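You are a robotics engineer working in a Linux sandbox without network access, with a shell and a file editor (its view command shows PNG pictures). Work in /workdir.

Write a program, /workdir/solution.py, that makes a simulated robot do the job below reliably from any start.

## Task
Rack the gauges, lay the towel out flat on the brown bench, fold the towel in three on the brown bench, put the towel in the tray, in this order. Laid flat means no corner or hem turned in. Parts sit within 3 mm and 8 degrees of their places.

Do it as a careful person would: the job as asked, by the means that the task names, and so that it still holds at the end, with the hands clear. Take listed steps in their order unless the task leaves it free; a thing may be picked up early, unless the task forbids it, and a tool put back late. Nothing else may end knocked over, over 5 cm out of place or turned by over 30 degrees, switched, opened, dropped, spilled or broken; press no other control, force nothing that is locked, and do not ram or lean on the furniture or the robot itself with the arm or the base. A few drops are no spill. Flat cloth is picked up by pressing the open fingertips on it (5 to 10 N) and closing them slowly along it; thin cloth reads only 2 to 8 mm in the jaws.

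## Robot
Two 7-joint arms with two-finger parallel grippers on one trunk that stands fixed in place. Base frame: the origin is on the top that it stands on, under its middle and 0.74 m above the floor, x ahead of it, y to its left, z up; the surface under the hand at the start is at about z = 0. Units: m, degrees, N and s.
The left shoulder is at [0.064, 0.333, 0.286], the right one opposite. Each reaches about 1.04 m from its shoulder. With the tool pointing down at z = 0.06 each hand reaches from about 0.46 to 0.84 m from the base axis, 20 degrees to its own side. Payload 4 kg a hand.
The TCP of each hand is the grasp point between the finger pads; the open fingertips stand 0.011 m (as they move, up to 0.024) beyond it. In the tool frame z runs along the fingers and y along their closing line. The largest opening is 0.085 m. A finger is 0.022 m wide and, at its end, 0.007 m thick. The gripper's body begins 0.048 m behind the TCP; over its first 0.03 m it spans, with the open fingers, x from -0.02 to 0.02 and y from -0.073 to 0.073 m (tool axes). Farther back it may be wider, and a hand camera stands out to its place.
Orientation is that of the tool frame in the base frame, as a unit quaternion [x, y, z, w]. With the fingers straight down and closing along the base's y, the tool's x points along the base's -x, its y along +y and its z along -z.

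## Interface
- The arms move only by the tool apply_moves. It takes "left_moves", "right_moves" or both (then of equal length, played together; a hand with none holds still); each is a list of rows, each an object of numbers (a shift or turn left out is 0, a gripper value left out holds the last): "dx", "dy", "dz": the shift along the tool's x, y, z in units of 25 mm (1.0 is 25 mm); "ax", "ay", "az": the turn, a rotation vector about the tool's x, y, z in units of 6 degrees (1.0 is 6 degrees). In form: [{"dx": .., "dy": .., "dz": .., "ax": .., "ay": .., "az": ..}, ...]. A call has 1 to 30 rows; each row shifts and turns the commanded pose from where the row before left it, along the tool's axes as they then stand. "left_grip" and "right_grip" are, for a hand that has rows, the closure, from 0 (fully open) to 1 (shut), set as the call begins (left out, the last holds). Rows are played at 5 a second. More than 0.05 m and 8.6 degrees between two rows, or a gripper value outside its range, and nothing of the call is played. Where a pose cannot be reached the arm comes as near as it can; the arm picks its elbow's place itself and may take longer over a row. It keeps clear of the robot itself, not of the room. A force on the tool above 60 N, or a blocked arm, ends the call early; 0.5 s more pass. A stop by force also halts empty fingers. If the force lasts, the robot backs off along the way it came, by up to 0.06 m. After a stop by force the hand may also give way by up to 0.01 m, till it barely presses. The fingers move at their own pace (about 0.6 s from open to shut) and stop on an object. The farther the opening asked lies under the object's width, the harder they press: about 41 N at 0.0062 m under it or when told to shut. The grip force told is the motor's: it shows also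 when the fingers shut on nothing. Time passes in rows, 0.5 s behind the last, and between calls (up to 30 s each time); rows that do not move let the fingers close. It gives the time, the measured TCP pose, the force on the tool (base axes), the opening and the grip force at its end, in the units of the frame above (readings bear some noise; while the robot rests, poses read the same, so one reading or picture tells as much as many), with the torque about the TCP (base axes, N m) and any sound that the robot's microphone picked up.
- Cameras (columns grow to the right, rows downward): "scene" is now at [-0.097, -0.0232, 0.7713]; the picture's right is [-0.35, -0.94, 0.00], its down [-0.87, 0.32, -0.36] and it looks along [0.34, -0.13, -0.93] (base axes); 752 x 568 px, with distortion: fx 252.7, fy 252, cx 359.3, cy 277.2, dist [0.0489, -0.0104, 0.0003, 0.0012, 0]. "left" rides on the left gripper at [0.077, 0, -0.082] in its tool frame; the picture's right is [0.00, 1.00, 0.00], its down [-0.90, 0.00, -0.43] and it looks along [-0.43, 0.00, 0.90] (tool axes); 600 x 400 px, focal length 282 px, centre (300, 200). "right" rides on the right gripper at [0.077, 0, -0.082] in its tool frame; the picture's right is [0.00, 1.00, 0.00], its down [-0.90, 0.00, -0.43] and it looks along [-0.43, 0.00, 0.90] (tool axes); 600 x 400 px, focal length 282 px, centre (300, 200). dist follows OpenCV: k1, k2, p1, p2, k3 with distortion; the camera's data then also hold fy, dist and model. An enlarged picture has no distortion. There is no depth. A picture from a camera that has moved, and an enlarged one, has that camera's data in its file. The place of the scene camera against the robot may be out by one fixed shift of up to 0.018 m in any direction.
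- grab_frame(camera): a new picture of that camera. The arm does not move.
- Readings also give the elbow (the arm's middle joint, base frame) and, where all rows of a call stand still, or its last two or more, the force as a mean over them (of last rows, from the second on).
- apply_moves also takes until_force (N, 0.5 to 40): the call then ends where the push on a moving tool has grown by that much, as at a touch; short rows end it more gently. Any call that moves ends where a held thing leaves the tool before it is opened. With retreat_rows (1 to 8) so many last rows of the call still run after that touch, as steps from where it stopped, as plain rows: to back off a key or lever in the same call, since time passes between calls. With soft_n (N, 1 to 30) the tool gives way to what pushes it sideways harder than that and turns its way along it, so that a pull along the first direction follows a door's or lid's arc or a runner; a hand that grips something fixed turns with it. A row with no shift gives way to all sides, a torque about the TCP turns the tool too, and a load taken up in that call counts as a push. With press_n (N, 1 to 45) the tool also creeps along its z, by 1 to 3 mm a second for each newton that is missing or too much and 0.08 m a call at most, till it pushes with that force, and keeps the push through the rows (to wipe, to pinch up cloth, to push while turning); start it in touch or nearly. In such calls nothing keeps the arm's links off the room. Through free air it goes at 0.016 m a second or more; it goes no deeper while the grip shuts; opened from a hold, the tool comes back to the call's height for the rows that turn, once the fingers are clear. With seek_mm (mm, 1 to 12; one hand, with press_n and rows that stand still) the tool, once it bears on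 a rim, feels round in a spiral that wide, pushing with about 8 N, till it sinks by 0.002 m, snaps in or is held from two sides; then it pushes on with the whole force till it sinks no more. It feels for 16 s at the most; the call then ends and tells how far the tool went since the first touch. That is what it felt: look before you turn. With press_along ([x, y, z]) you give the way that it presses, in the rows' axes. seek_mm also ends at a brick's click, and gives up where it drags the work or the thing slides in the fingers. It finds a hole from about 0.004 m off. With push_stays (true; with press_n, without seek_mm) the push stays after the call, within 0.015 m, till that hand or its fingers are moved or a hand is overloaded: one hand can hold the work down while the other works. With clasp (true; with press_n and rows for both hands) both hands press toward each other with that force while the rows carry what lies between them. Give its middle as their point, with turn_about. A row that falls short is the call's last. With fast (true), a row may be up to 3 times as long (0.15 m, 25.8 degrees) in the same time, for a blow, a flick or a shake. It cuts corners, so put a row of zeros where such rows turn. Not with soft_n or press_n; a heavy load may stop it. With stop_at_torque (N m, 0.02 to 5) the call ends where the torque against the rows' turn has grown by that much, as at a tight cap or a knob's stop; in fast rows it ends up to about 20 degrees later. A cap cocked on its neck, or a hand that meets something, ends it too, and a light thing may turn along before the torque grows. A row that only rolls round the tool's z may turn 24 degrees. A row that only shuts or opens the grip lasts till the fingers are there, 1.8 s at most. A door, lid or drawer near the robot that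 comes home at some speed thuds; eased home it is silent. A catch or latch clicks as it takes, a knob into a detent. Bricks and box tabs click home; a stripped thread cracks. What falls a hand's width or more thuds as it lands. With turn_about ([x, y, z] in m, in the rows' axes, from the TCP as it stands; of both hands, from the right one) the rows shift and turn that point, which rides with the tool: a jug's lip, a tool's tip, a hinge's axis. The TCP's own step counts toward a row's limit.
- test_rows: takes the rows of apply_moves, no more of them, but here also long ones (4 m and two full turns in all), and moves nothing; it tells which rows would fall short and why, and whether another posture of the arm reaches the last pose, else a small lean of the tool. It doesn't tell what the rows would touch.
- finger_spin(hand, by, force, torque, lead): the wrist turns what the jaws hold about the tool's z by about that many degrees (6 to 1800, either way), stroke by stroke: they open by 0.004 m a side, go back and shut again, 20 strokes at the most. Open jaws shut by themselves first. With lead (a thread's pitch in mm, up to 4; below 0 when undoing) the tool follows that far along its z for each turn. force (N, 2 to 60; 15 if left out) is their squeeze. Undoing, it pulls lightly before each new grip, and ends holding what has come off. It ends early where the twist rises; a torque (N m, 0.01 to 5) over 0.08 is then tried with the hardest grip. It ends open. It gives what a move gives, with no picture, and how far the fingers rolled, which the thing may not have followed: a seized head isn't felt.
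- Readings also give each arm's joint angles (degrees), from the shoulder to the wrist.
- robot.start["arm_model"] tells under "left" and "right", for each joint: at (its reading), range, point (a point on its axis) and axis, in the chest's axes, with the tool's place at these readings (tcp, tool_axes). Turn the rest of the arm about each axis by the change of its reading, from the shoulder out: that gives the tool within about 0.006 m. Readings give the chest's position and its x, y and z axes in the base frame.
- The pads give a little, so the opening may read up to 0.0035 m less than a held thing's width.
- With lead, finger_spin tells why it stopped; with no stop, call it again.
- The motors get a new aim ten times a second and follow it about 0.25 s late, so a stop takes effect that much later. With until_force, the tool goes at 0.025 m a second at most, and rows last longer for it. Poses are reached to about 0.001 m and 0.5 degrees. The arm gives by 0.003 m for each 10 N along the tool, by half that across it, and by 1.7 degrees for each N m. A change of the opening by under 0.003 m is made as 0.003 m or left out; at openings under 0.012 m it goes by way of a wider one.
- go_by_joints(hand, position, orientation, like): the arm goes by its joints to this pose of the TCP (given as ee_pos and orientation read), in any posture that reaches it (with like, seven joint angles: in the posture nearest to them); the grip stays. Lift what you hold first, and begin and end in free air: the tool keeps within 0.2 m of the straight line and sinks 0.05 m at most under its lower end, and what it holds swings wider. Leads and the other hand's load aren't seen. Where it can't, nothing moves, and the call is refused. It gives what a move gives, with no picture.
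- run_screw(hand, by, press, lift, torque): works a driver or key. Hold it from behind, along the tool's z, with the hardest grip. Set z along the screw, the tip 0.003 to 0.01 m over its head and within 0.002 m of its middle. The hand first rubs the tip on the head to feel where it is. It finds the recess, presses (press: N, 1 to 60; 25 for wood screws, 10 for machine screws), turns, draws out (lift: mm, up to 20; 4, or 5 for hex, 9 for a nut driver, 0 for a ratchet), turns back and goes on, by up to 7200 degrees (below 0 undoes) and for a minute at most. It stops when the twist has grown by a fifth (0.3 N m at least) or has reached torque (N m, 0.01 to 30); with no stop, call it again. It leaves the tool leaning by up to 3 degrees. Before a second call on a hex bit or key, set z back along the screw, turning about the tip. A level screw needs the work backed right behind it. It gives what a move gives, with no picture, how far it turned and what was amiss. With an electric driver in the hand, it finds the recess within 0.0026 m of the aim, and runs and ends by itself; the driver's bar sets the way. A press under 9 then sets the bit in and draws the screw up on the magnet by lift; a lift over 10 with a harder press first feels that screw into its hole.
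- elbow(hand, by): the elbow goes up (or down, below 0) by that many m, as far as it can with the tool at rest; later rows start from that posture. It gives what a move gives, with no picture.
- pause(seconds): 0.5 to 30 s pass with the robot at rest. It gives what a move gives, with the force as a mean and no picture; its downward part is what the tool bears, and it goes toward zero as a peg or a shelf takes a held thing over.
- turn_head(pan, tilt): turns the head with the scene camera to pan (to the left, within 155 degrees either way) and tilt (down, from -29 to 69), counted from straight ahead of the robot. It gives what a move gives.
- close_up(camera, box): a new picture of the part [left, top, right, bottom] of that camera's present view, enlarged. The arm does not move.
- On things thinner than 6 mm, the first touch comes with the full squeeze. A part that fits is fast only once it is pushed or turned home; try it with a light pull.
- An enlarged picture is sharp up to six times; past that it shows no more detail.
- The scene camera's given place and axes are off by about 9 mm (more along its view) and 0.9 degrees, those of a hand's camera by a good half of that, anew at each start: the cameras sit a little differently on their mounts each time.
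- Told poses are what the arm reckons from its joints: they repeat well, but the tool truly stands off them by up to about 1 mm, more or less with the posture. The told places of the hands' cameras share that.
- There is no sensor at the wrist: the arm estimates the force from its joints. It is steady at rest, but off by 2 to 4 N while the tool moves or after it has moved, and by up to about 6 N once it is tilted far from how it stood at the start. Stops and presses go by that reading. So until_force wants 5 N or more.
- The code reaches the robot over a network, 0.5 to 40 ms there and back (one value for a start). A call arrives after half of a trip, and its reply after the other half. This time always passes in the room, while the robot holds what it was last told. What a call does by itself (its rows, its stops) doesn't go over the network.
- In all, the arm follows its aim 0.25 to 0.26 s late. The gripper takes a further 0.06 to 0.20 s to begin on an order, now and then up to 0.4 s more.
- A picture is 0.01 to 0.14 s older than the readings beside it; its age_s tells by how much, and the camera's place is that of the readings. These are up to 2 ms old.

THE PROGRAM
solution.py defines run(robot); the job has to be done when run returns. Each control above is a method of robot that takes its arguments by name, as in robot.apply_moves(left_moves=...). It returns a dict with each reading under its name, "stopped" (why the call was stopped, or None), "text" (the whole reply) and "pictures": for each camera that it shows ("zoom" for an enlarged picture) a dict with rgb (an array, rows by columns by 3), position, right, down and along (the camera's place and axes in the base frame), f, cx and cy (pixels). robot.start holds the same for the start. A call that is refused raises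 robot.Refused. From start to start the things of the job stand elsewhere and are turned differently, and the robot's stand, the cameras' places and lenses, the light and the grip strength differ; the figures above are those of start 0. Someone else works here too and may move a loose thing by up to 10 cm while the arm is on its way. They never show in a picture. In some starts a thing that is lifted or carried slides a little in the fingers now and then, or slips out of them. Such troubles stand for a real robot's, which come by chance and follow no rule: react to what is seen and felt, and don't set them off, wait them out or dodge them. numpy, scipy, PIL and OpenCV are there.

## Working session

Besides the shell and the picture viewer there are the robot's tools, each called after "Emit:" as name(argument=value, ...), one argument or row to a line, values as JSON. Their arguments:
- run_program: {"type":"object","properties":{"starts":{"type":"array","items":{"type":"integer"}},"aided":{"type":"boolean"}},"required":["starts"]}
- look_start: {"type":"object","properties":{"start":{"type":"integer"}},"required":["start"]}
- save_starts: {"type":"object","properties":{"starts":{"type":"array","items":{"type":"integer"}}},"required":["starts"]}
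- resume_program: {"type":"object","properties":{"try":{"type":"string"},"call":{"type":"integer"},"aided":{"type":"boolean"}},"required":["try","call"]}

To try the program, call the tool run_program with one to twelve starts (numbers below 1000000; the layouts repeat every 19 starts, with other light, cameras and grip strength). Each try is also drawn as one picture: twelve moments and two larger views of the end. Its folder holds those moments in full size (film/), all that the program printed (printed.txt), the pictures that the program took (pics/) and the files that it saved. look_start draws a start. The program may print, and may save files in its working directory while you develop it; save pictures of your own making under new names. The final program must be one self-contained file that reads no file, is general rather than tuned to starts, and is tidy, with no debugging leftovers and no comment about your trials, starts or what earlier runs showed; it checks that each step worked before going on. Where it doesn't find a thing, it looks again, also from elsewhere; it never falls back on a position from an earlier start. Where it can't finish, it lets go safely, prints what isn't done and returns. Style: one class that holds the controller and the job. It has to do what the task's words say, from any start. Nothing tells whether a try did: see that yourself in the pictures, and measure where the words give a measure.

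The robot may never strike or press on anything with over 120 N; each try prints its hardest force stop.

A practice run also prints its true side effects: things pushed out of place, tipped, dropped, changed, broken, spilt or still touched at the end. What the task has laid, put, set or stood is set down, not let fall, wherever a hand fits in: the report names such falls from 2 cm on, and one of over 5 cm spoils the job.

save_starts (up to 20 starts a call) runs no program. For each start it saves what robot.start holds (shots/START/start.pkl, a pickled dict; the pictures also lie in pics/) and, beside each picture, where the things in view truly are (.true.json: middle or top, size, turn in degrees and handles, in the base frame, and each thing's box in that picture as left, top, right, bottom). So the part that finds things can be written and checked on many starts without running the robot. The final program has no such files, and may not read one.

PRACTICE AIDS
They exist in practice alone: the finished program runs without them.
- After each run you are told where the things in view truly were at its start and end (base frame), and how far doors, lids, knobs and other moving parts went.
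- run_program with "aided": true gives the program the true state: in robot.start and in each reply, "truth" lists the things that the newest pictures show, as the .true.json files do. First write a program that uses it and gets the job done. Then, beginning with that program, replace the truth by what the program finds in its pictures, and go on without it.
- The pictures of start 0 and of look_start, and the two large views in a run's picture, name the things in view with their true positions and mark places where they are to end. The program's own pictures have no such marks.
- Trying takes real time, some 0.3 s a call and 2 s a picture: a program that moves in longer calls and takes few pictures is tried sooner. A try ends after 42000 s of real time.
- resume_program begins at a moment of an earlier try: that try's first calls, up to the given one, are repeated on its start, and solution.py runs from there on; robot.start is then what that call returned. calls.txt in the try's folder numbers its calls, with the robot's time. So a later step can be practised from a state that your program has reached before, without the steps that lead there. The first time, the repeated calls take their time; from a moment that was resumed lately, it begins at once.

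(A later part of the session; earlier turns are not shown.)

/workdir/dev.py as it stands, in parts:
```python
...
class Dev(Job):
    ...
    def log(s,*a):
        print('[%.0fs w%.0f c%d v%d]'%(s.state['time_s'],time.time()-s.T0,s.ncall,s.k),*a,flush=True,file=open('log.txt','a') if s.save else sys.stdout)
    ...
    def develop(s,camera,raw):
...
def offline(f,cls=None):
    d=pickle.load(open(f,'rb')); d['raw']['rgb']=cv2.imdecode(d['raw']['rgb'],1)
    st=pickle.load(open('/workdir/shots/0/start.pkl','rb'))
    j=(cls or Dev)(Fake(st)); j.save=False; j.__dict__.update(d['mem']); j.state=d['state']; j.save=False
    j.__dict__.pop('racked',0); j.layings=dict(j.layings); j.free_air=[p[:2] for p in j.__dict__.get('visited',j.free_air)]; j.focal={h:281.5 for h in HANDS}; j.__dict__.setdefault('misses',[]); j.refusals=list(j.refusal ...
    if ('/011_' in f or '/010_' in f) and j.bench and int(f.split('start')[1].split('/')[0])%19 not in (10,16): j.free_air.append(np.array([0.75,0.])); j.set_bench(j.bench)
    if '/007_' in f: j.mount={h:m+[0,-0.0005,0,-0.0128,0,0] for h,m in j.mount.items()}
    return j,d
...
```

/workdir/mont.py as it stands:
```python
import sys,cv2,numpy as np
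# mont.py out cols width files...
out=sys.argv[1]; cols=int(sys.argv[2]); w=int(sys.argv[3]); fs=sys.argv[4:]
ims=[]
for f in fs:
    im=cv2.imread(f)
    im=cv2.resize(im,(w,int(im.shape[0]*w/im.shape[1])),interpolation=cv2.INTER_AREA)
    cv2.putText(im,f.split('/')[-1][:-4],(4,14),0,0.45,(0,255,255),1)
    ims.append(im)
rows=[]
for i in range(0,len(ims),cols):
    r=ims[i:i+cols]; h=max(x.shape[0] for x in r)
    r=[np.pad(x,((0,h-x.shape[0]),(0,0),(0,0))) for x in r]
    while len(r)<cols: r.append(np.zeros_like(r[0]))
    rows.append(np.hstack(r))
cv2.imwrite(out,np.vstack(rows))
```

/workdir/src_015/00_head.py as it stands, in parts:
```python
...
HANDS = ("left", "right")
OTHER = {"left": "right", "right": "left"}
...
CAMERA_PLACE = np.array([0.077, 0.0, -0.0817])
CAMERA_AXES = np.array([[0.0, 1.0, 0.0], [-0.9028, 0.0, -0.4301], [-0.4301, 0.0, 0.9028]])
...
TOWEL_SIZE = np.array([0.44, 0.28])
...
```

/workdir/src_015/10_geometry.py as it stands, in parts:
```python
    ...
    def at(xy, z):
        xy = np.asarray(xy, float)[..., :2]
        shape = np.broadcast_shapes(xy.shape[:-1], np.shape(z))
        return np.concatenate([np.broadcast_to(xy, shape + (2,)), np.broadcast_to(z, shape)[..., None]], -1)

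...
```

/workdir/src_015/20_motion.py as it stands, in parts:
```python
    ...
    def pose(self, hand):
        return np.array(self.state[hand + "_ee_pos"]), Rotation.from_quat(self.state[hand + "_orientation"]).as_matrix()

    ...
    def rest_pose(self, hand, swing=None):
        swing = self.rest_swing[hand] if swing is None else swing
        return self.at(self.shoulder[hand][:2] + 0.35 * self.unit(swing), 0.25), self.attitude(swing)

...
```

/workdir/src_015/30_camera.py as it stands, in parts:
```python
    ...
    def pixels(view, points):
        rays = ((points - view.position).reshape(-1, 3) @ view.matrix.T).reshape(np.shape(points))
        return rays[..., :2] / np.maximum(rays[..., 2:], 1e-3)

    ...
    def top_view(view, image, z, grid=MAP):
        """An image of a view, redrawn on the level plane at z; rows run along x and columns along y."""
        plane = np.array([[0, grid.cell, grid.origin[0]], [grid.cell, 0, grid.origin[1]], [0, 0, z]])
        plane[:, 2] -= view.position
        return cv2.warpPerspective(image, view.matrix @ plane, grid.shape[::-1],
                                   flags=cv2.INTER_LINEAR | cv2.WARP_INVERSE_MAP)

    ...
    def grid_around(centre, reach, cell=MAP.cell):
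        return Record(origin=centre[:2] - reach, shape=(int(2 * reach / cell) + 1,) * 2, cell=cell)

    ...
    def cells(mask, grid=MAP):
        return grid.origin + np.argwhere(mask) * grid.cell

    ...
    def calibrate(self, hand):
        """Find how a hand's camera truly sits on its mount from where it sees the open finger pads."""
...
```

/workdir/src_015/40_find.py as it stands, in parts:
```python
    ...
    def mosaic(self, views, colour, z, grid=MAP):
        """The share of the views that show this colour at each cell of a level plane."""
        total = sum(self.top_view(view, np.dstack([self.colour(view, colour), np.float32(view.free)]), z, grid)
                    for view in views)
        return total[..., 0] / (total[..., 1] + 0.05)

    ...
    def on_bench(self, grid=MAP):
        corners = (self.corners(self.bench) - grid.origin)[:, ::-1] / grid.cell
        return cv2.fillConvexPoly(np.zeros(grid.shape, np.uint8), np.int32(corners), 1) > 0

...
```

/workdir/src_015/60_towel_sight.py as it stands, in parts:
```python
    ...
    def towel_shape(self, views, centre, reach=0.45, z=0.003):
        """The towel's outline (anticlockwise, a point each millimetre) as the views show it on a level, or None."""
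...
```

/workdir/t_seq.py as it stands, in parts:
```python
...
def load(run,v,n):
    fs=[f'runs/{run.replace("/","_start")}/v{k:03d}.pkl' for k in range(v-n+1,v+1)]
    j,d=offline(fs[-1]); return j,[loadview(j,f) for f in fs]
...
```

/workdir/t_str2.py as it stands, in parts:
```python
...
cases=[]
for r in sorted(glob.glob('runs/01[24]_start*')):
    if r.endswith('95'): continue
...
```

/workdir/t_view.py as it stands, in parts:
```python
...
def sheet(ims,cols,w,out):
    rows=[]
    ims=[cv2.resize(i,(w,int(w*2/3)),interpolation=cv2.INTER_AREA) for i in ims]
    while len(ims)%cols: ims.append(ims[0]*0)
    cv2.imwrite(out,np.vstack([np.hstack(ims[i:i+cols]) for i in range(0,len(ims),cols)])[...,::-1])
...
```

View /workdir/v/sheet.png

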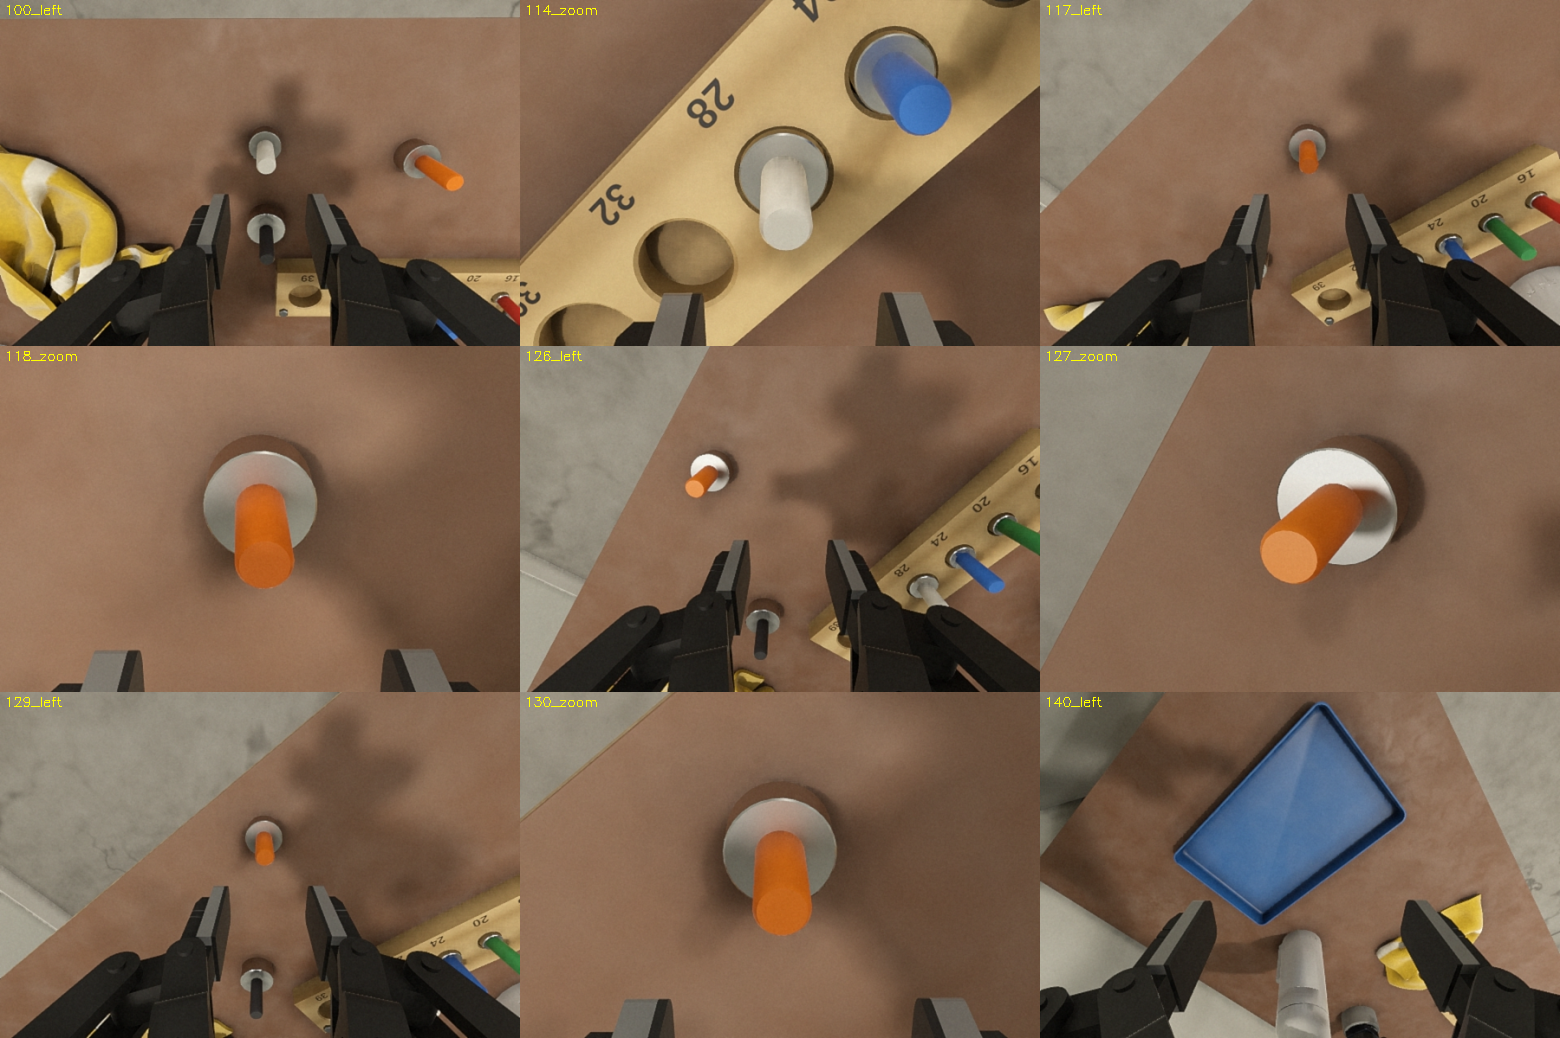

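```bash
cd /workdir && P=runs/015_start209/pics; python3 - <<'EOF'
import json,glob
for f in sorted(glob.glob('/workdir/runs/015_start209/pics/*.json')):
    d=json.load(open(f))
    if 'zoom' in f or 'scene' in f: continue
    n=int(f.split('/')[-1][:3])
    if n>150: print(f.split('/')[-1][:-5],round(d['position'][2],2),end=' | ')
EOF
echo; awk '$2>290' runs/015_start209/calls.txt | awk '{printf "%s:%s:%s ", $1,int($2),substr($4,1,2)}' | fold -w 250
```

```text
152_right 0.42 | 155_right 0.42 | 157_right 0.42 | 161_right 0.18 | 170_right 0.18 | 174_right 0.18 | 190_right 0.5 | 196_left 0.2 | 206_left 0.5 | 209_left 0.5 | 215_right 0.22 | 219_left 0.5 | 224_right 0.24 | 229_left 0.5 | 233_right 0.22 | 238_left 0.5 | 242_left 0.24 | 243_right 0.22 | 262_right 0.5 | 268_left 0.24 | 269_right 0.22 | 288_left 0.5 | 292_right 0.5 | 298_left 0.22 | 299_right 0.2 | 314_right 0.5 | 318_left 0.5 | 324_right 0.22 | 325_left 0.22 | 344_right 0.5 | 351_right 0.2 | 352_left 0.22 | 356_left 0.5 | 358_left 0.5 | 362_right 0.2 | 363_left 0.17 | 378_right 0.5 | 381_right 0.5 | 387_right 0.22 | 388_left 0.2 | 393_right 0.5 | 399_right 0.22 | 400_left 0.2 | 405_right 0.5 | 410_right 0.22 | 411_left 0.2 | 416_right 0.5 | 422_right 0.22 | 423_left 0.2 | 428_right 0.5 | 433_left 0.2 | 439_right 0.5 | 443_left 0.2 | 447_right 0.5 | 452_right 0.22 | 453_left 0.2 | 459_right 0.5 | 464_right 0.22 | 465_left 0.2 | 470_right 0.5 | 475_right 0.22 | 476_left 0.2 | 481_right 0.5 | 487_left 0.22 | 492_right 0.5 | 496_right 0.22 | 497_left 0.22 | 501_right 0.5 | 507_right 0.22 | 508_left 0.2 | 513_right 0.5 | 518_right 0.22 | 519_left 0.2 | 524_right 0.5 | 529_right 0.22 | 530_left 0.2 | 536_right 0.5 | 540_left 0.2 | 544_right 0.5 | 548_right 0.22 | 549_left 0.22 | 553_right 0.5 | 559_right 0.22 | 560_left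 0.2 | 565_right 0.5 | 570_right 0.22 | 571_left 0.2 | 576_right 0.5 | 581_right 0.22 | 582_left 0.2 | 587_right 0.5 | 593_right 0.22 | 594_left 0.2 | 599_right 0.5 | 603_right 0.22 | 604_left 0.22 | 608_right 0.5 | 613_right 0.22 | 614_left 0.2 | 619_right 0.5 | 625_right 0.22 | 626_left 0.2 | 631_right 0.5 | 635_left 0.2 | 643_right 0.22 | 653_right 0.5 | 
175:300:go 176:300:gr 177:313:go 178:315:ap 179:319:go 180:320:ap 181:320:gr 182:324:go 183:329:go 184:331:ap 185:331:gr 186:337:go 187:338:ap 188:346:go 189:346:gr 190:354:go 191:360:go 192:361:ap 193:361:gr 194:369:go 195:370:ap 196:374:go 197:374:
gr 198:378:go 199:384:go 200:385:ap 201:385:gr 202:395:go 203:397:ap 204:403:go 205:403:gr 206:403:gr 207:404:ap 208:406:ap 209:409:ap 210:411:ap 211:412:ap 212:417:ap 213:421:ap 214:421:ap 215:423:ap 216:426:ap 217:429:ap 218:430:ap 219:431:ap 220:4
34:go 221:437:go 222:439:ap 223:439:gr 224:447:go 225:448:ap 226:456:go 227:457:ap 228:457:gr 229:457:gr 230:458:ap 231:460:ap 232:462:ap 233:465:ap 234:466:ap 235:469:ap 236:471:ap 237:472:ap 238:477:ap 239:482:ap 240:485:ap 241:486:ap 242:487:ap 24
3:490:go 244:492:go 245:496:go 246:497:ap 247:497:gr 248:501:go 249:504:go 250:505:ap 251:505:gr 252:518:go 253:519:ap 254:522:go 255:523:ap 256:523:gr 257:523:gr 258:525:ap 259:527:ap 260:529:ap 261:535:ap 262:536:ap 263:541:ap 264:545:ap 265:547:ap
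 266:549:ap 267:550:ap 268:557:go 269:560:go 270:561:ap 271:561:gr 272:566:go 273:568:go 274:569:ap 275:569:gr 276:591:go 277:593:ap 278:597:go 279:598:ap 280:598:gr 281:598:gr 282:600:ap 283:602:ap 284:604:ap 285:610:ap 286:611:ap 287:616:ap 288:618
:ap 289:622:ap 290:622:ap 291:624:ap 292:627:ap 293:630:ap 294:631:ap 295:632:ap 296:638:go 297:641:go 298:642:ap 299:642:gr 300:651:go 301:654:go 302:655:ap 303:658:go 304:659:ap 305:659:gr 306:659:gr 307:662:go 308:666:go 309:668:ap 310:668:gr 311:
670:go 312:670:gr 313:675:go 314:676:ap 315:678:go 316:678:gr 317:679:gr 318:680:ap 319:682:ap 320:684:ap 321:690:ap 322:692:ap 323:695:ap 324:696:ap 325:698:ap 326:698:ap 327:702:go 328:704:go 329:707:go 330:708:ap 331:708:gr 332:733:go 333:733:gr 3
34:745:go 335:746:ap 336:749:go 337:750:go 338:751:ap 339:751:gr 340:751:gr 341:753:go 342:756:go 343:759:go 344:760:ap 345:760:gr 346:771:go 347:772:ap 348:774:go 349:776:go 350:776:gr 351:776:gr 352:779:go 353:780:go 354:784:go 355:785:ap 356:785:g
r 357:793:go 358:795:ap 359:797:go 360:799:go 361:799:gr 362:799:gr 363:801:go 364:803:go 365:807:go 366:808:ap 367:808:gr 368:816:go 369:817:ap 370:819:go 371:821:go 372:821:gr 373:821:gr 374:823:go 375:825:go 376:829:go 377:830:ap 378:830:gr 379:84
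0:go 380:841:ap 381:844:go 382:846:go 383:846:gr 384:848:go 385:850:go 386:858:go 387:859:ap 388:859:gr 389:869:go 390:870:ap 391:873:go 392:873:gr 393:876:go 394:884:go 395:885:ap 396:885:gr 397:893:go 398:894:ap 399:896:go 400:898:go 401:898:gr 402
:898:gr 403:899:go 404:902:go 405:905:go 406:907:ap 407:907:gr 408:914:go 409:915:ap 410:917:go 411:919:go 412:919:gr 413:919:gr 414:921:go 415:923:go 416:927:go 417:928:ap 418:928:gr 419:934:go 420:935:ap 421:937:go 422:939:go 423:939:gr 424:940:gr 
425:942:go 426:944:go 427:947:go 428:948:ap 429:948:gr 430:954:go 431:957:go 432:965:go 433:966:ap 434:966:gr 435:969:go 436:971:go 437:979:go 438:980:ap 439:980:gr 440:988:go 441:989:ap 442:992:go 443:992:gr 444:992:gr 445:995:go 446:1000:go 447:100
1:ap 448:1001:gr 449:1008:go 450:1009:ap 451:1011:go 452:1013:go 453:1013:gr 454:1013:gr 455:1015:go 456:1017:go 457:1021:go 458:1022:ap 459:1022:gr 460:1026:go 461:1028:ap 462:1029:go 463:1031:go 464:1031:gr 465:1032:gr 466:1033:go 467:1036:go 468:1
039:go 469:1040:ap 470:1040:gr 471:1046:go 472:1048:ap 473:1050:go 474:1052:go 475:1052:gr 476:1052:gr 477:1054:go 478:1056:go 479:1060:go 480:1061:ap 481:1061:gr 482:1073:go 483:1074:ap 484:1077:go 485:1077:gr 486:1080:go 487:1088:go 488:1089:ap 489
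:1089:gr 490:1096:go 491:1097:ap 492:1100:go 493:1100:gr 494:1100:gr 495:1104:go 496:1109:go 497:1110:ap 498:1110:gr 499:1116:go 500:1117:ap 501:1119:go 502:1121:go 503:1121:gr 504:1121:gr 505:1123:go 506:1125:go 507:1129:go 508:1130:ap 509:1130:gr 5
10:1136:go 511:1137:ap 512:1140:go 513:1141:go 514:1141:gr 515:1142:gr 516:1144:go 517:1146:go 518:1150:go 519:1151:ap 520:1151:gr 521:1158:go 522:1159:ap 523:1161:go 524:1163:go 525:1163:gr 526:1163:gr 527:1165:go 528:1167:go 529:1171:go 530:1172:ap
 531:1172:gr 532:1178:go 533:1179:ap 534:1182:go 535:1183:go 536:1183:gr 537:1184:gr 538:1186:go 539:1188:go 540:1191:go 541:1192:ap 542:1192:gr 543:1201:go 544:1202:ap 545:1205:go 546:1205:gr 547:1205:gr 548:1208:go 549:1213:go 550:1215:ap 551:1215:
gr 552:1221:go 553:1222:ap 554:1224:go 555:1226:go 556:1226:gr 557:1226:gr 558:1228:go 559:1231:go 560:1234:go 561:1235:ap 562:1235:gr 563:1243:go 564:1244:ap 565:1247:go 566:1248:go 567:1248:gr 568:1248:gr 569:1251:go 570:1253:go 571:1256:go 572:125
7:ap 573:1257:gr 574:1270:go 575:1271:ap 576:1274:go 577:1274:gr 578:1277:go 579:1278:ap 580:1286:go 581:1287:ap 582:1289:ap 583:1295:go 584:1296:ap 585:1296:gr 586:1297:ap 587:1299:ap 588:1300:ap 589:1303:ap 590:1304:ap 591:1305:ap 592:1311:go 593:1
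312:ap 594:1312:gr 595:1314:ap 596:1319:go 
```

```bash
cd /workdir && P=runs/015_start209/pics; python3 mont.py v/sheet.png 4 440 $P/238_left.png $P/262_right.png $P/288_left.png $P/314_right.png $P/344_right.png $P/351_right.png $P/352_left.png $P/356_left.png $P/378_right.png $P/387_right.png $P/388_left.png $P/393_right.png $P/399_right.png $P/400_left.png $P/433_left.png $P/631_right.png
```

```text
(no output)
```

View /workdir/v/sheet.png

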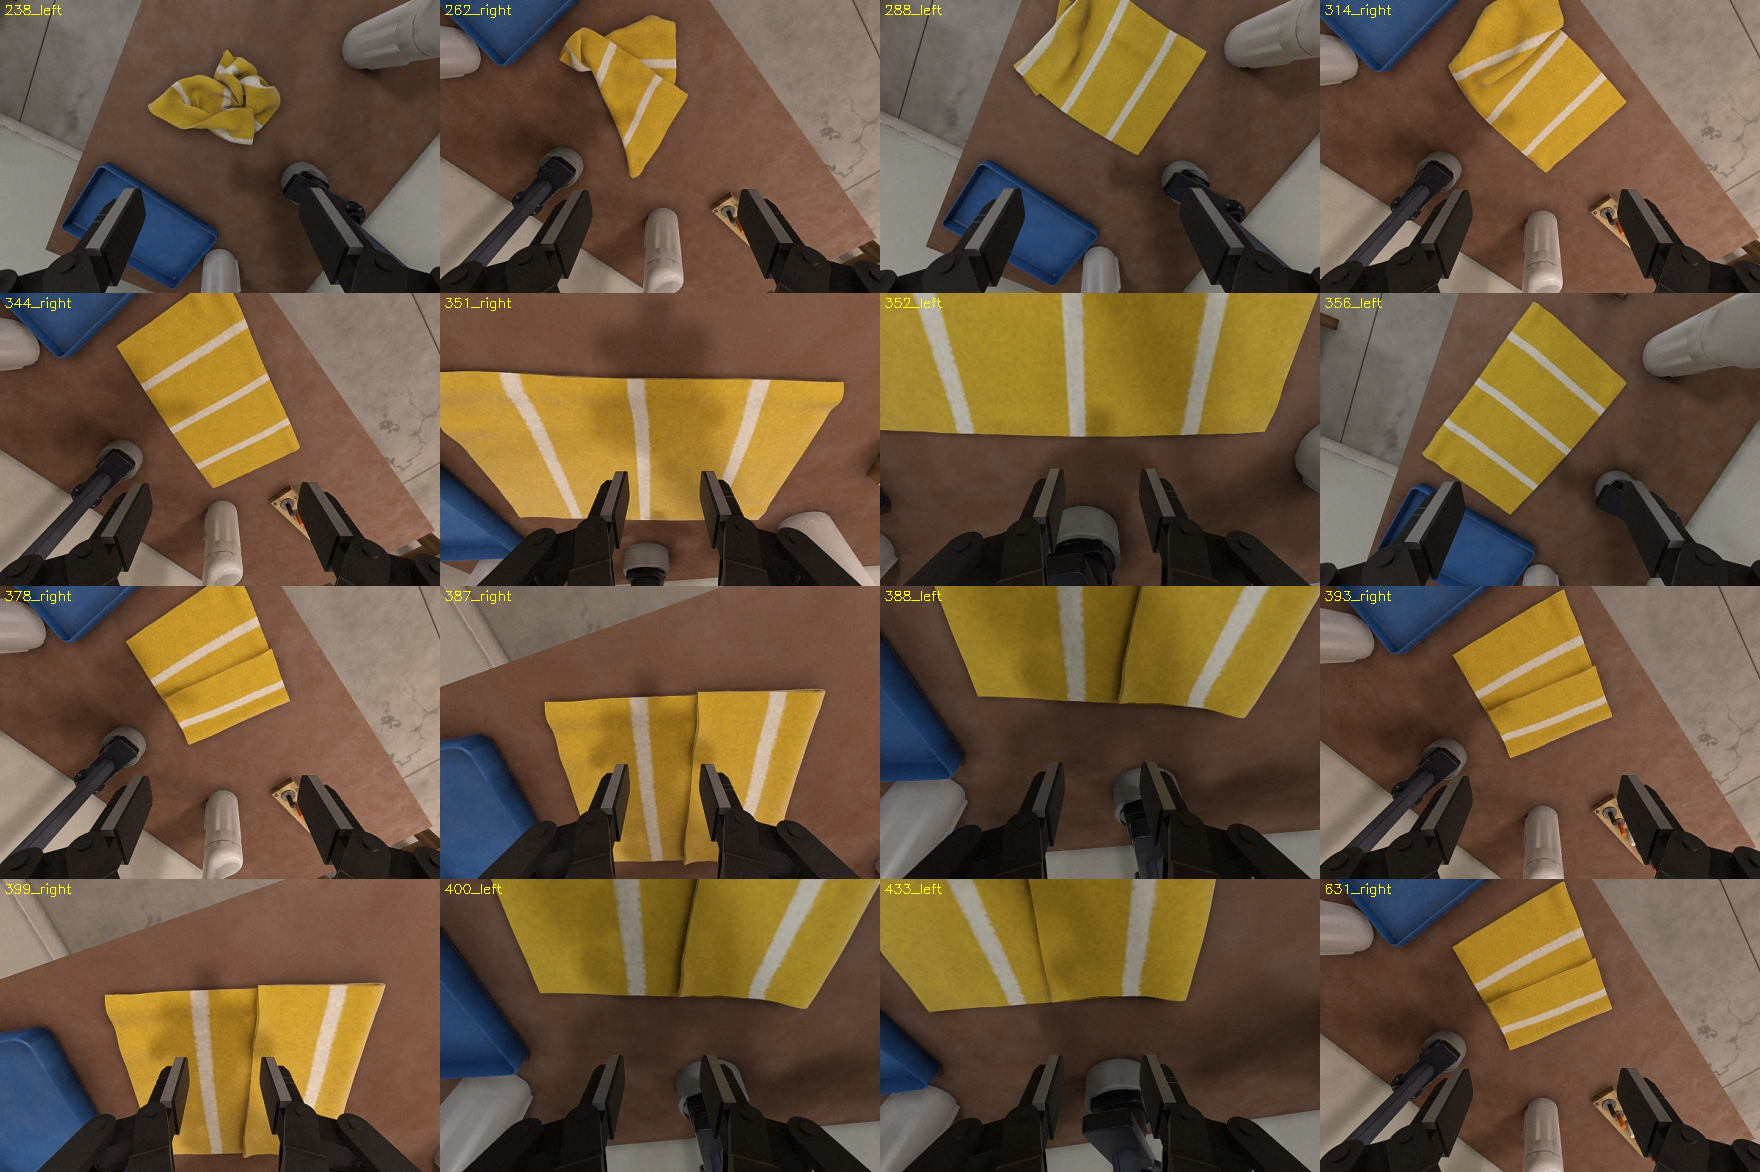

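```bash
cd /workdir && cat > t_raw.py <<'EOF'
# views from the pictures of an unaided run (hand pose taken from the camera's data)
from dev import *
import json,glob
def rawpic(run,name):
    p=f'runs/{run.replace("/","_start")}/pics/{name}'
    d=json.load(open(p+'.json')); d['rgb']=cv2.imread(p+'.png')[...,::-1].copy()
    d['position']=np.array(d['position']); return d
def setpose(j,hand,d,width):
    R=np.array([d['right'],d['down'],d['along']]).T@CAMERA_AXES
    R=Rotation.from_matrix(R); P=d['position']-R.as_matrix()@CAMERA_PLACE
    j.state[hand+'_ee_pos']=P; j.state[hand+'_orientation']=R.as_quat(); j.state[hand+'_width']=width
    o=OTHER[hand]; P,R=j.rest_pose(o,np.sign(j.shoulder[o][1])*0.6); j.state[o+'_ee_pos']=P; j.state[o+'_orientation']=Rotation.from_matrix(R).as_quat()
def rawview(j,run,name,width=0.0853):
    d=rawpic(run,name); hand=name.split('_')[1]; setpose(j,hand,d,width); return j.develop(hand,d)
def rawjob(run,like):
    """like: a dev pickle of the same layout, for bench and rack"""
    j,_=offline(like); j.mount={}
    names=sorted(os.path.basename(f)[:-4] for f in glob.glob(f'runs/{run.replace("/","_start")}/pics/*.png'))
    for hand in HANDS:
        n=[x for x in names if x.endswith(hand) and not x.startswith('000')][0]
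        j.picture=lambda h:rawview(j,run,n); j.calibrate(hand)
    del j.picture
    return j,names
EOF
ls runs | grep "^01[24]" | tr '\n' ' '; cat > t_sp.py <<'EOF'
from t_raw import *
run='015/209'
j,names=rawjob(run,sorted(glob.glob(sys.argv[1]+'/v*.pkl'))[-1]); print(j.mount)
c=np.array([0.3,-0.02]); sh=j.towel_shape([rawview(j,run,'393_right')],c,z=0.008); print(sh.box)
ims=[]
for n in ['352_left','388_left','400_left','433_left','399_right','288_left']:
    v=rawview(j,run,n,0.044); now=j.towel_shape([v],c,0.3,0.008)
    im=v.rgb[...,::-1].copy()
    for s,col in((sh,(255,0,0)),(now,(0,0,255))):
        cv2.polylines(im,[np.int32(j.pixels(v,j.at(s.outline,0.008)))],True,col,1)
    ims.append(np.hstack([im,np.uint8(255*np.dstack([v.colours[k] for k in('stripe','yellow','pale')]))]))
    print(n,[v.hsv[y,x].round(2) for y,x in((50,350),(200,300),(200,450),(170,150))])
cv2.imwrite('v/sheet.png',cv2.resize(np.vstack([np.hstack(ims[i:i+2]) for i in(0,2,4)]),None,fx=.75,fy=.75))
EOF
for r in runs/014_*; do s=${r##*start}; echo -n "$s:$((s%19)) "; done
```

```text
012_start78 012_start79 012_start82 012_start85 012_start86 012_start87 012_start89 012_start90 012_start91 012_start92 012_start93 012_start94 014_start100 014_start101 014_start102 014_start104 014_start105 014_start110 014_start111 014_start112 014_start95 014_start96 014_start98 014_start99 100:5 101:6 102:7 104:9 105:10 110:15 111:16 112:17 95:0 96:1 98:3 99:4 
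```

```bash
cd /workdir && python3 t_sp.py runs/014_start101
```

```text
{'left': array([-0.002 ,  0.0009,  0.0054,  0.0022,  0.0057,  0.0026]), 'right': array([-0.0015, -0.0002, -0.0026,  0.0131, -0.0086,  0.0061])}
namespace(centre=array([ 0.3003, -0.0301]), size=array([0.2809, 0.1311]), angle=2.8609354221117926)
352_left [array([43.49,  0.8 ,  1.55], dtype=float32), array([20.84,  0.47,  0.69], dtype=float32), array([22.6 ,  0.45,  0.91], dtype=float32), array([45.9 ,  0.72,  1.98], dtype=float32)]
388_left [array([44.58,  0.79,  1.56], dtype=float32), array([21.1 ,  0.45,  0.77], dtype=float32), array([23.38,  0.46,  1.03], dtype=float32), array([20.63,  0.44,  1.09], dtype=float32)]
400_left [array([44.27,  0.81,  1.52], dtype=float32), array([24.81,  0.47,  0.74], dtype=float32), array([21.9 ,  0.44,  0.99], dtype=float32), array([21.95,  0.45,  1.06], dtype=float32)]
433_left [array([42.37,  0.13,  1.79], dtype=float32), array([21.36,  0.46,  0.8 ], dtype=float32), array([24.29,  0.49,  0.81], dtype=float32), array([45.24,  0.7 ,  1.89], dtype=float32)]
399_right [array([19.37,  0.41,  1.01], dtype=float32), array([40.12,  0.8 ,  1.24], dtype=float32), array([30.08,  0.19,  1.75], dtype=float32), array([42.23,  0.76,  1.65], dtype=float32)]
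288_left [array([45.68,  0.75,  1.82], dtype=float32), array([23.25,  0.41,  0.99], dtype=float32), array([23.77,  0.41,  0.87], dtype=float32), array([20.09,  0.39,  1.12], dtype=float32)]
```

View /workdir/v/sheet.png

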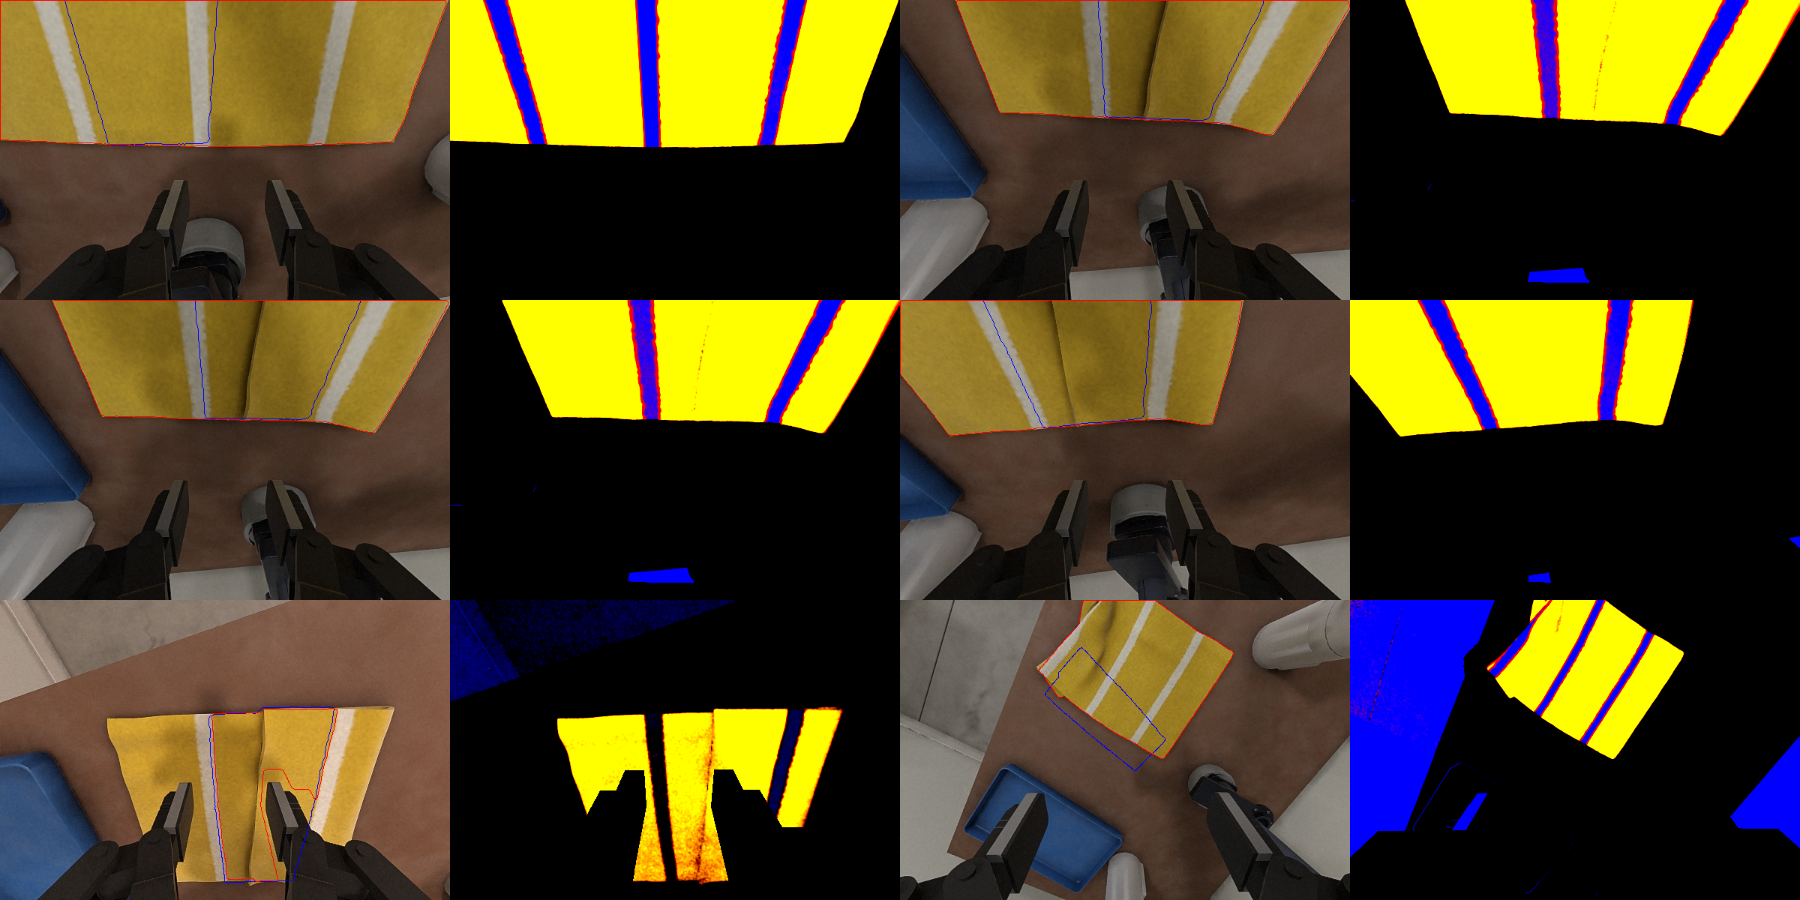

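```bash
cd /workdir && cat t_wb.py; echo ------; cat t_col.py | head -40; ls -la t_wb.py; cat > t_cast.py <<'EOF'
# per run and camera: bench colour, towel yellow, stripe colour from the high pictures
import glob,json,cv2,numpy as np,os,sys
np.set_printoptions(precision=3,suppress=True,linewidth=200)
rows=[]
for r in sorted(glob.glob('runs/01[0-5]_start*')):
    for hand in('left','right'):
        B=[];Y=[];S=[]
        fs=[f for f in sorted(glob.glob(f'{r}/pics/*_{hand}.png')) if abs(json.load(open(f[:-4]+'.json'))['position'][2]-0.5)<0.03]
        for f in fs[:12]:
            rgb=cv2.GaussianBlur(cv2.imread(f)[...,::-1].astype(np.float32)/255,(0,0),0.7); h,s,v=np.moveaxis(cv2.cvtColor(rgb,cv2.COLOR_RGB2HSV),-1,0)
            b=(abs(h-22)<9)&(abs(s-0.38)<0.2); y=(abs(h-48)<12)&(s>0.55)
            if y.sum()<5000 or b.mean()<0.1: continue
            c=cv2.morphologyEx(np.uint8(y),cv2.MORPH_CLOSE,np.ones((15,15),np.uint8))>0
            st=cv2.erode(np.uint8(c&~y),np.ones((4,4),np.uint8))>0; st&=v>np.median(v[y])*0.9
            if st.sum()<50: continue
            B.append(np.median(rgb[b],0));Y.append(np.median(rgb[y],0));S.append(np.median(rgb[st],0))
        if B: rows.append((r[5:]+hand[0],np.median(B,0),np.median(Y,0),np.median(S,0),np.log(np.array(B)[:,::2]/np.array(B)[:,1:2]).std(0)))
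hsv=lambda c:cv2.cvtColor(np.float32(c)[None,None],cv2.COLOR_RGB2HSV)[0,0]
ref=np.median([x[1]/x[1][1] for x in rows],0); print('ref',ref,len(rows))
rows.sort(key=lambda x:hsv(x[3])[1])
for n,B,Y,S,sd in rows[:6]+rows[-10:]:
    g=ref/(B/B[1]); print(n,hsv(B),hsv(Y),hsv(S),'->',hsv(Y*g),hsv(S*g),sd)
for k in(2,3):
    a=np.array([hsv(x[k]) for x in rows]); b=np.array([hsv(x[k]*ref/(x[1]/x[1][1])) for x in rows]); print(a.mean(0),a.std(0),'->',b.mean(0),b.std(0),b.min(0),b.max(0))
EOF
python3 t_cast.py
```

```text
from dev import *
import glob
rows=[]
for r in sorted(glob.glob('runs/01[0124]_start*'),key=lambda r:(int(r.split('start')[1])%19,r)):
    fs=sorted(glob.glob(r+'/v*.pkl')); got={}
    for f in fs[40:][::-1]:
        d=pickle.load(open(f,'rb'))
        if d['who'].startswith('sight_pinch') and d['camera'] not in got:
            j,d=offline(f); v=loadview(j,f)
            y=j.morph(j.colour(v,'yellow')>0.5,cv2.MORPH_ERODE,3); 
            near=j.morph(y,cv2.MORPH_CLOSE,14)&~j.morph(y,cv2.MORPH_DILATE,5)&(v.hsv[...,1]<0.3)&(v.free>0)
            h,s,_=np.moveaxis(v.hsv,-1,0)
            b=j.morph((h>5)&(h<36)&(s>0.13)&(s<0.6)&(v.free>0),cv2.MORPH_ERODE,4)
            if near.sum()>200 and b.sum()>20000 and y.sum()>10000:
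                got[d['camera']]=[np.median(v.rgb[m].astype(float),0) for m in (b,y,near)]
        if len(got)==2: break
    for c,x in got.items():
        x=np.array(x); rows.append(x)
        hsv=cv2.cvtColor(np.float32(x[None]/255),cv2.COLOR_RGB2HSV)[0]
        print(r[5:],c[0],' '.join('%3.0f %.2f %.2f |'%tuple(q) for q in hsv))
pickle.dump(np.array(rows),open('v/wb.pkl','wb'))
X=np.log(np.array(rows)); C=X-X[...,1:2]
print('mean',C.mean(0),'\nstd',C.std(0)); print('std after bench wb',(C-C[:,:1]).std(0)); print('half',(C-0.7*C[:,:1]).std(0))
------
from dev import *
import glob
for s in (0,1,3,4,6,8,9,10,12,14,16,17):
    fs=sorted(glob.glob(f'runs/007_start{s}/v*.pkl'))
    j,d=offline(fs[-1])
    T={}
    for f in fs:
        for t in pickle.load(open(f,'rb'))['state']['truth']: T.setdefault(t['name'],t)
    if s==0:
        for t in T.values(): print({k:v for k,v in t.items() if k in('name','centre','size','yaw','top_z')})
    vs=[loadview(j,f) for f in fs[3:9]]
    for h in HANDS:
        ben=[];out={}
        for v in vs:
            if v.camera!=h: continue
            g=np.stack(np.meshgrid(np.arange(-.3,.8,.01),np.arange(-1,1,.01)),-1).reshape(-1,2)
            g=g[j.outside(j.bench,g)<-0.02]; p=j.pixels(v,j.at(g,0)).round().astype(int)
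            ok=(p[:,0]>=0)&(p[:,0]<600)&(p[:,1]>=0)&(p[:,1]<400); p=p[ok]; p=p[v.free[p[:,1],p[:,0]]>0]
            b=np.median(v.rgb[p[:,1],p[:,0]],0); ben.append(b)
            for n,t in T.items():
                if 'gauge' in n:
                    q=j.pixels(v,j.at(t['centre'],np.array([0.045,0.06]))).round().astype(int)
                    if (q>=0).all() and (q<[600,400]).all() and v.free[q[:,1],q[:,0]].all(): out.setdefault(n.split()[0][:3],[]).append(v.rgb[q[:,1],q[:,0]])
        if out and s in(0,3,6,10,16): print(s,h,np.int32(ben).tolist(),{k:np.int32(np.median(x,0)).tolist() for k,x in out.items()})
-rw-r--r-- 1 agent agent 1284 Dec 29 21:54 t_wb.py
ref [1.3   1.    0.819] 97
010_start42r [19.408  0.308  0.339] [49.35   0.685  0.691] [87.011  0.026  0.759] -> [47.704  0.714  0.711] [50.48   0.103  0.772] [0.005 0.005]
012_start86l [23.708  0.284  0.432] [51.345  0.668  0.764] [99.088  0.029  0.803] -> [46.376  0.708  0.822] [35.144  0.13   0.848] [0.002 0.001]
014_start112l [19.384  0.263  0.488] [51.278  0.635  0.831] [86.947  0.029  0.888] -> [46.885  0.688  0.888] [40.462  0.159  0.936] [0.003 0.003]
011_start60r [21.243  0.293  0.472] [50.821  0.644  0.792] [65.896  0.035  0.845] -> [47.294  0.683  0.835] [39.166  0.138  0.888] [0. 0.]
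011_start57r [20.973  0.286  0.467] [49.905  0.672  0.774] [74.578  0.04   0.842] -> [46.322  0.71   0.819] [41.04   0.145  0.882] [0.    0.002]
011_start60l [19.861  0.29   0.483] [50.274  0.642  0.814] [53.103  0.045  0.868] -> [47.265  0.682  0.853] [40.215  0.153  0.909] [0.002 0.001]
015_start203l [22.224  0.405  0.416] [46.397  0.726  0.701] [40.46   0.145  0.755] -> [48.387  0.71   0.679] [49.805  0.095  0.731] [0.006 0.007]
010_start48r [23.34   0.413  0.469] [45.43   0.737  0.703] [45.472  0.146  0.774] -> [47.033  0.718  0.683] [54.714  0.084  0.752] [0.001 0.001]
010_start43l [26.761  0.388  0.434] [47.152  0.694  0.672] [53.063  0.147  0.775] -> [45.497  0.685  0.685] [41.986  0.122  0.79 ] [0.002 0.002]
015_start204r [22.439  0.37   0.429] [45.578  0.721  0.67 ] [41.519  0.152  0.764] -> [45.659  0.721  0.669] [42.001  0.153  0.764] [0. 0.]
015_start200r [24.192  0.435  0.538] [46.488  0.726  0.909] [40.282  0.163  0.985] -> [48.697  0.694  0.875] [45.152  0.067  0.948] [0.    0.001]
014_start105r [22.218  0.443  0.391] [45.073  0.753  0.727] [38.098  0.165  0.765] -> [48.92   0.721  0.682] [62.323  0.059  0.719] [0.001 0.   ]
012_start78r [25.241  0.394  0.487] [46.339  0.725  0.772] [46.689  0.169  0.864] -> [45.918  0.714  0.775] [42.21   0.137  0.866] [0. 0.]
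015_start209l [21.758  0.428  0.32 ] [44.511  0.752  0.591] [40.985  0.175  0.634] -> [47.805  0.727  0.559] [59.287  0.092  0.599] [0.005 0.005]
012_start90r [27.003  0.452  0.53 ] [46.996  0.743  0.877] [46.334  0.2    0.949] -> [47.964  0.705  0.857] [42.908  0.082  0.927] [0.005 0.007]
015_start209r [20.229  0.45   0.459] [41.674  0.785  0.727] [30.658  0.219  0.802] -> [46.72   0.755  0.663] [47.897  0.106  0.732] [0.003 0.005]
[47.955  0.705  0.765] [2.062 0.028 0.081] -> [47.461  0.708  0.771] [1.7   0.017 0.086] [44.523  0.634  0.497] [61.321  0.755  0.981]
[50.859  0.102  0.831] [13.575  0.039  0.08 ] -> [45.881  0.107  0.836] [8.408 0.033 0.087] [34.956  0.038  0.56 ] [102.02    0.18    1.024]
```

```bash
cd /workdir && cat > t_un.py <<'EOF'
# t_un.py size run...  : top views of the towel in the high pictures of unaided runs (last N distinct states)
from t_raw import *
size,N=int(sys.argv[1]),int(sys.argv[2]); rows=[]
like={int(r.split('start')[1])%19:r for r in sorted(glob.glob('runs/01[24]_start*'))}
for run in sys.argv[3:]:
    lay=int(run.split('/')[1])%19
    j,names=rawjob(run,sorted(glob.glob(like.get(lay,like[1])+'/v*.pkl'))[-1]); ims=[]; last=None
    high=[n for n in names if n[4:] in HANDS and abs(rawpic(run,n)['position'][2]-0.5)<0.03]
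    for n in high[::-1]:
        v=rawview(j,run,n); y=(j.mosaic([v],'yellow',0.003)>0.5)&j.on_bench()
        if y.sum()<3000: continue
        c=j.cells(y).mean(0); sh=j.towel_shape([v],c,z=0.006)
        if not sh or (~sh.seen).sum()>150: continue
        if last is not None and np.linalg.norm(sh.box.centre-last[0])<0.02 and abs(sh.area/last[1]-1)<0.1: continue
        last=sh.box.centre,sh.area; R=0.26 if sh.area>0.09 else 0.19
        g=j.grid_around(sh.box.centre,R,2*R/size); im=np.ascontiguousarray(j.top_view(v,v.rgb,0.006,g)[:size,:size][::-1,::-1,::-1])
        im=np.uint8(np.clip(im*(200/np.percentile(im,90)),0,255)); im=cv2.resize(im,(size,size))
        cv2.putText(im,f'{run[4:]} {n[:5]} {sh.area/TOWEL_SIZE.prod():.2f} {sh.box.size[0]:.3f}x{sh.box.size[1]:.3f}',(3,14),0,.45,(255,255,255),1); ims.append(im)
        if len(ims)==N: break
    rows.append(np.hstack([np.zeros((size,size,3),np.uint8)]*(N-len(ims))+ims[::-1]))
cv2.imwrite('v/sheet.png',np.vstack(rows))
EOF
python3 t_un.py 330 5 015/200 015/201 015/202 015/203 015/204; cp v/sheet.png v/sheet_a.png; python3 t_un.py 330 5 015/205 015/206 015/207 015/210 015/211
```

```text
(no output)
```

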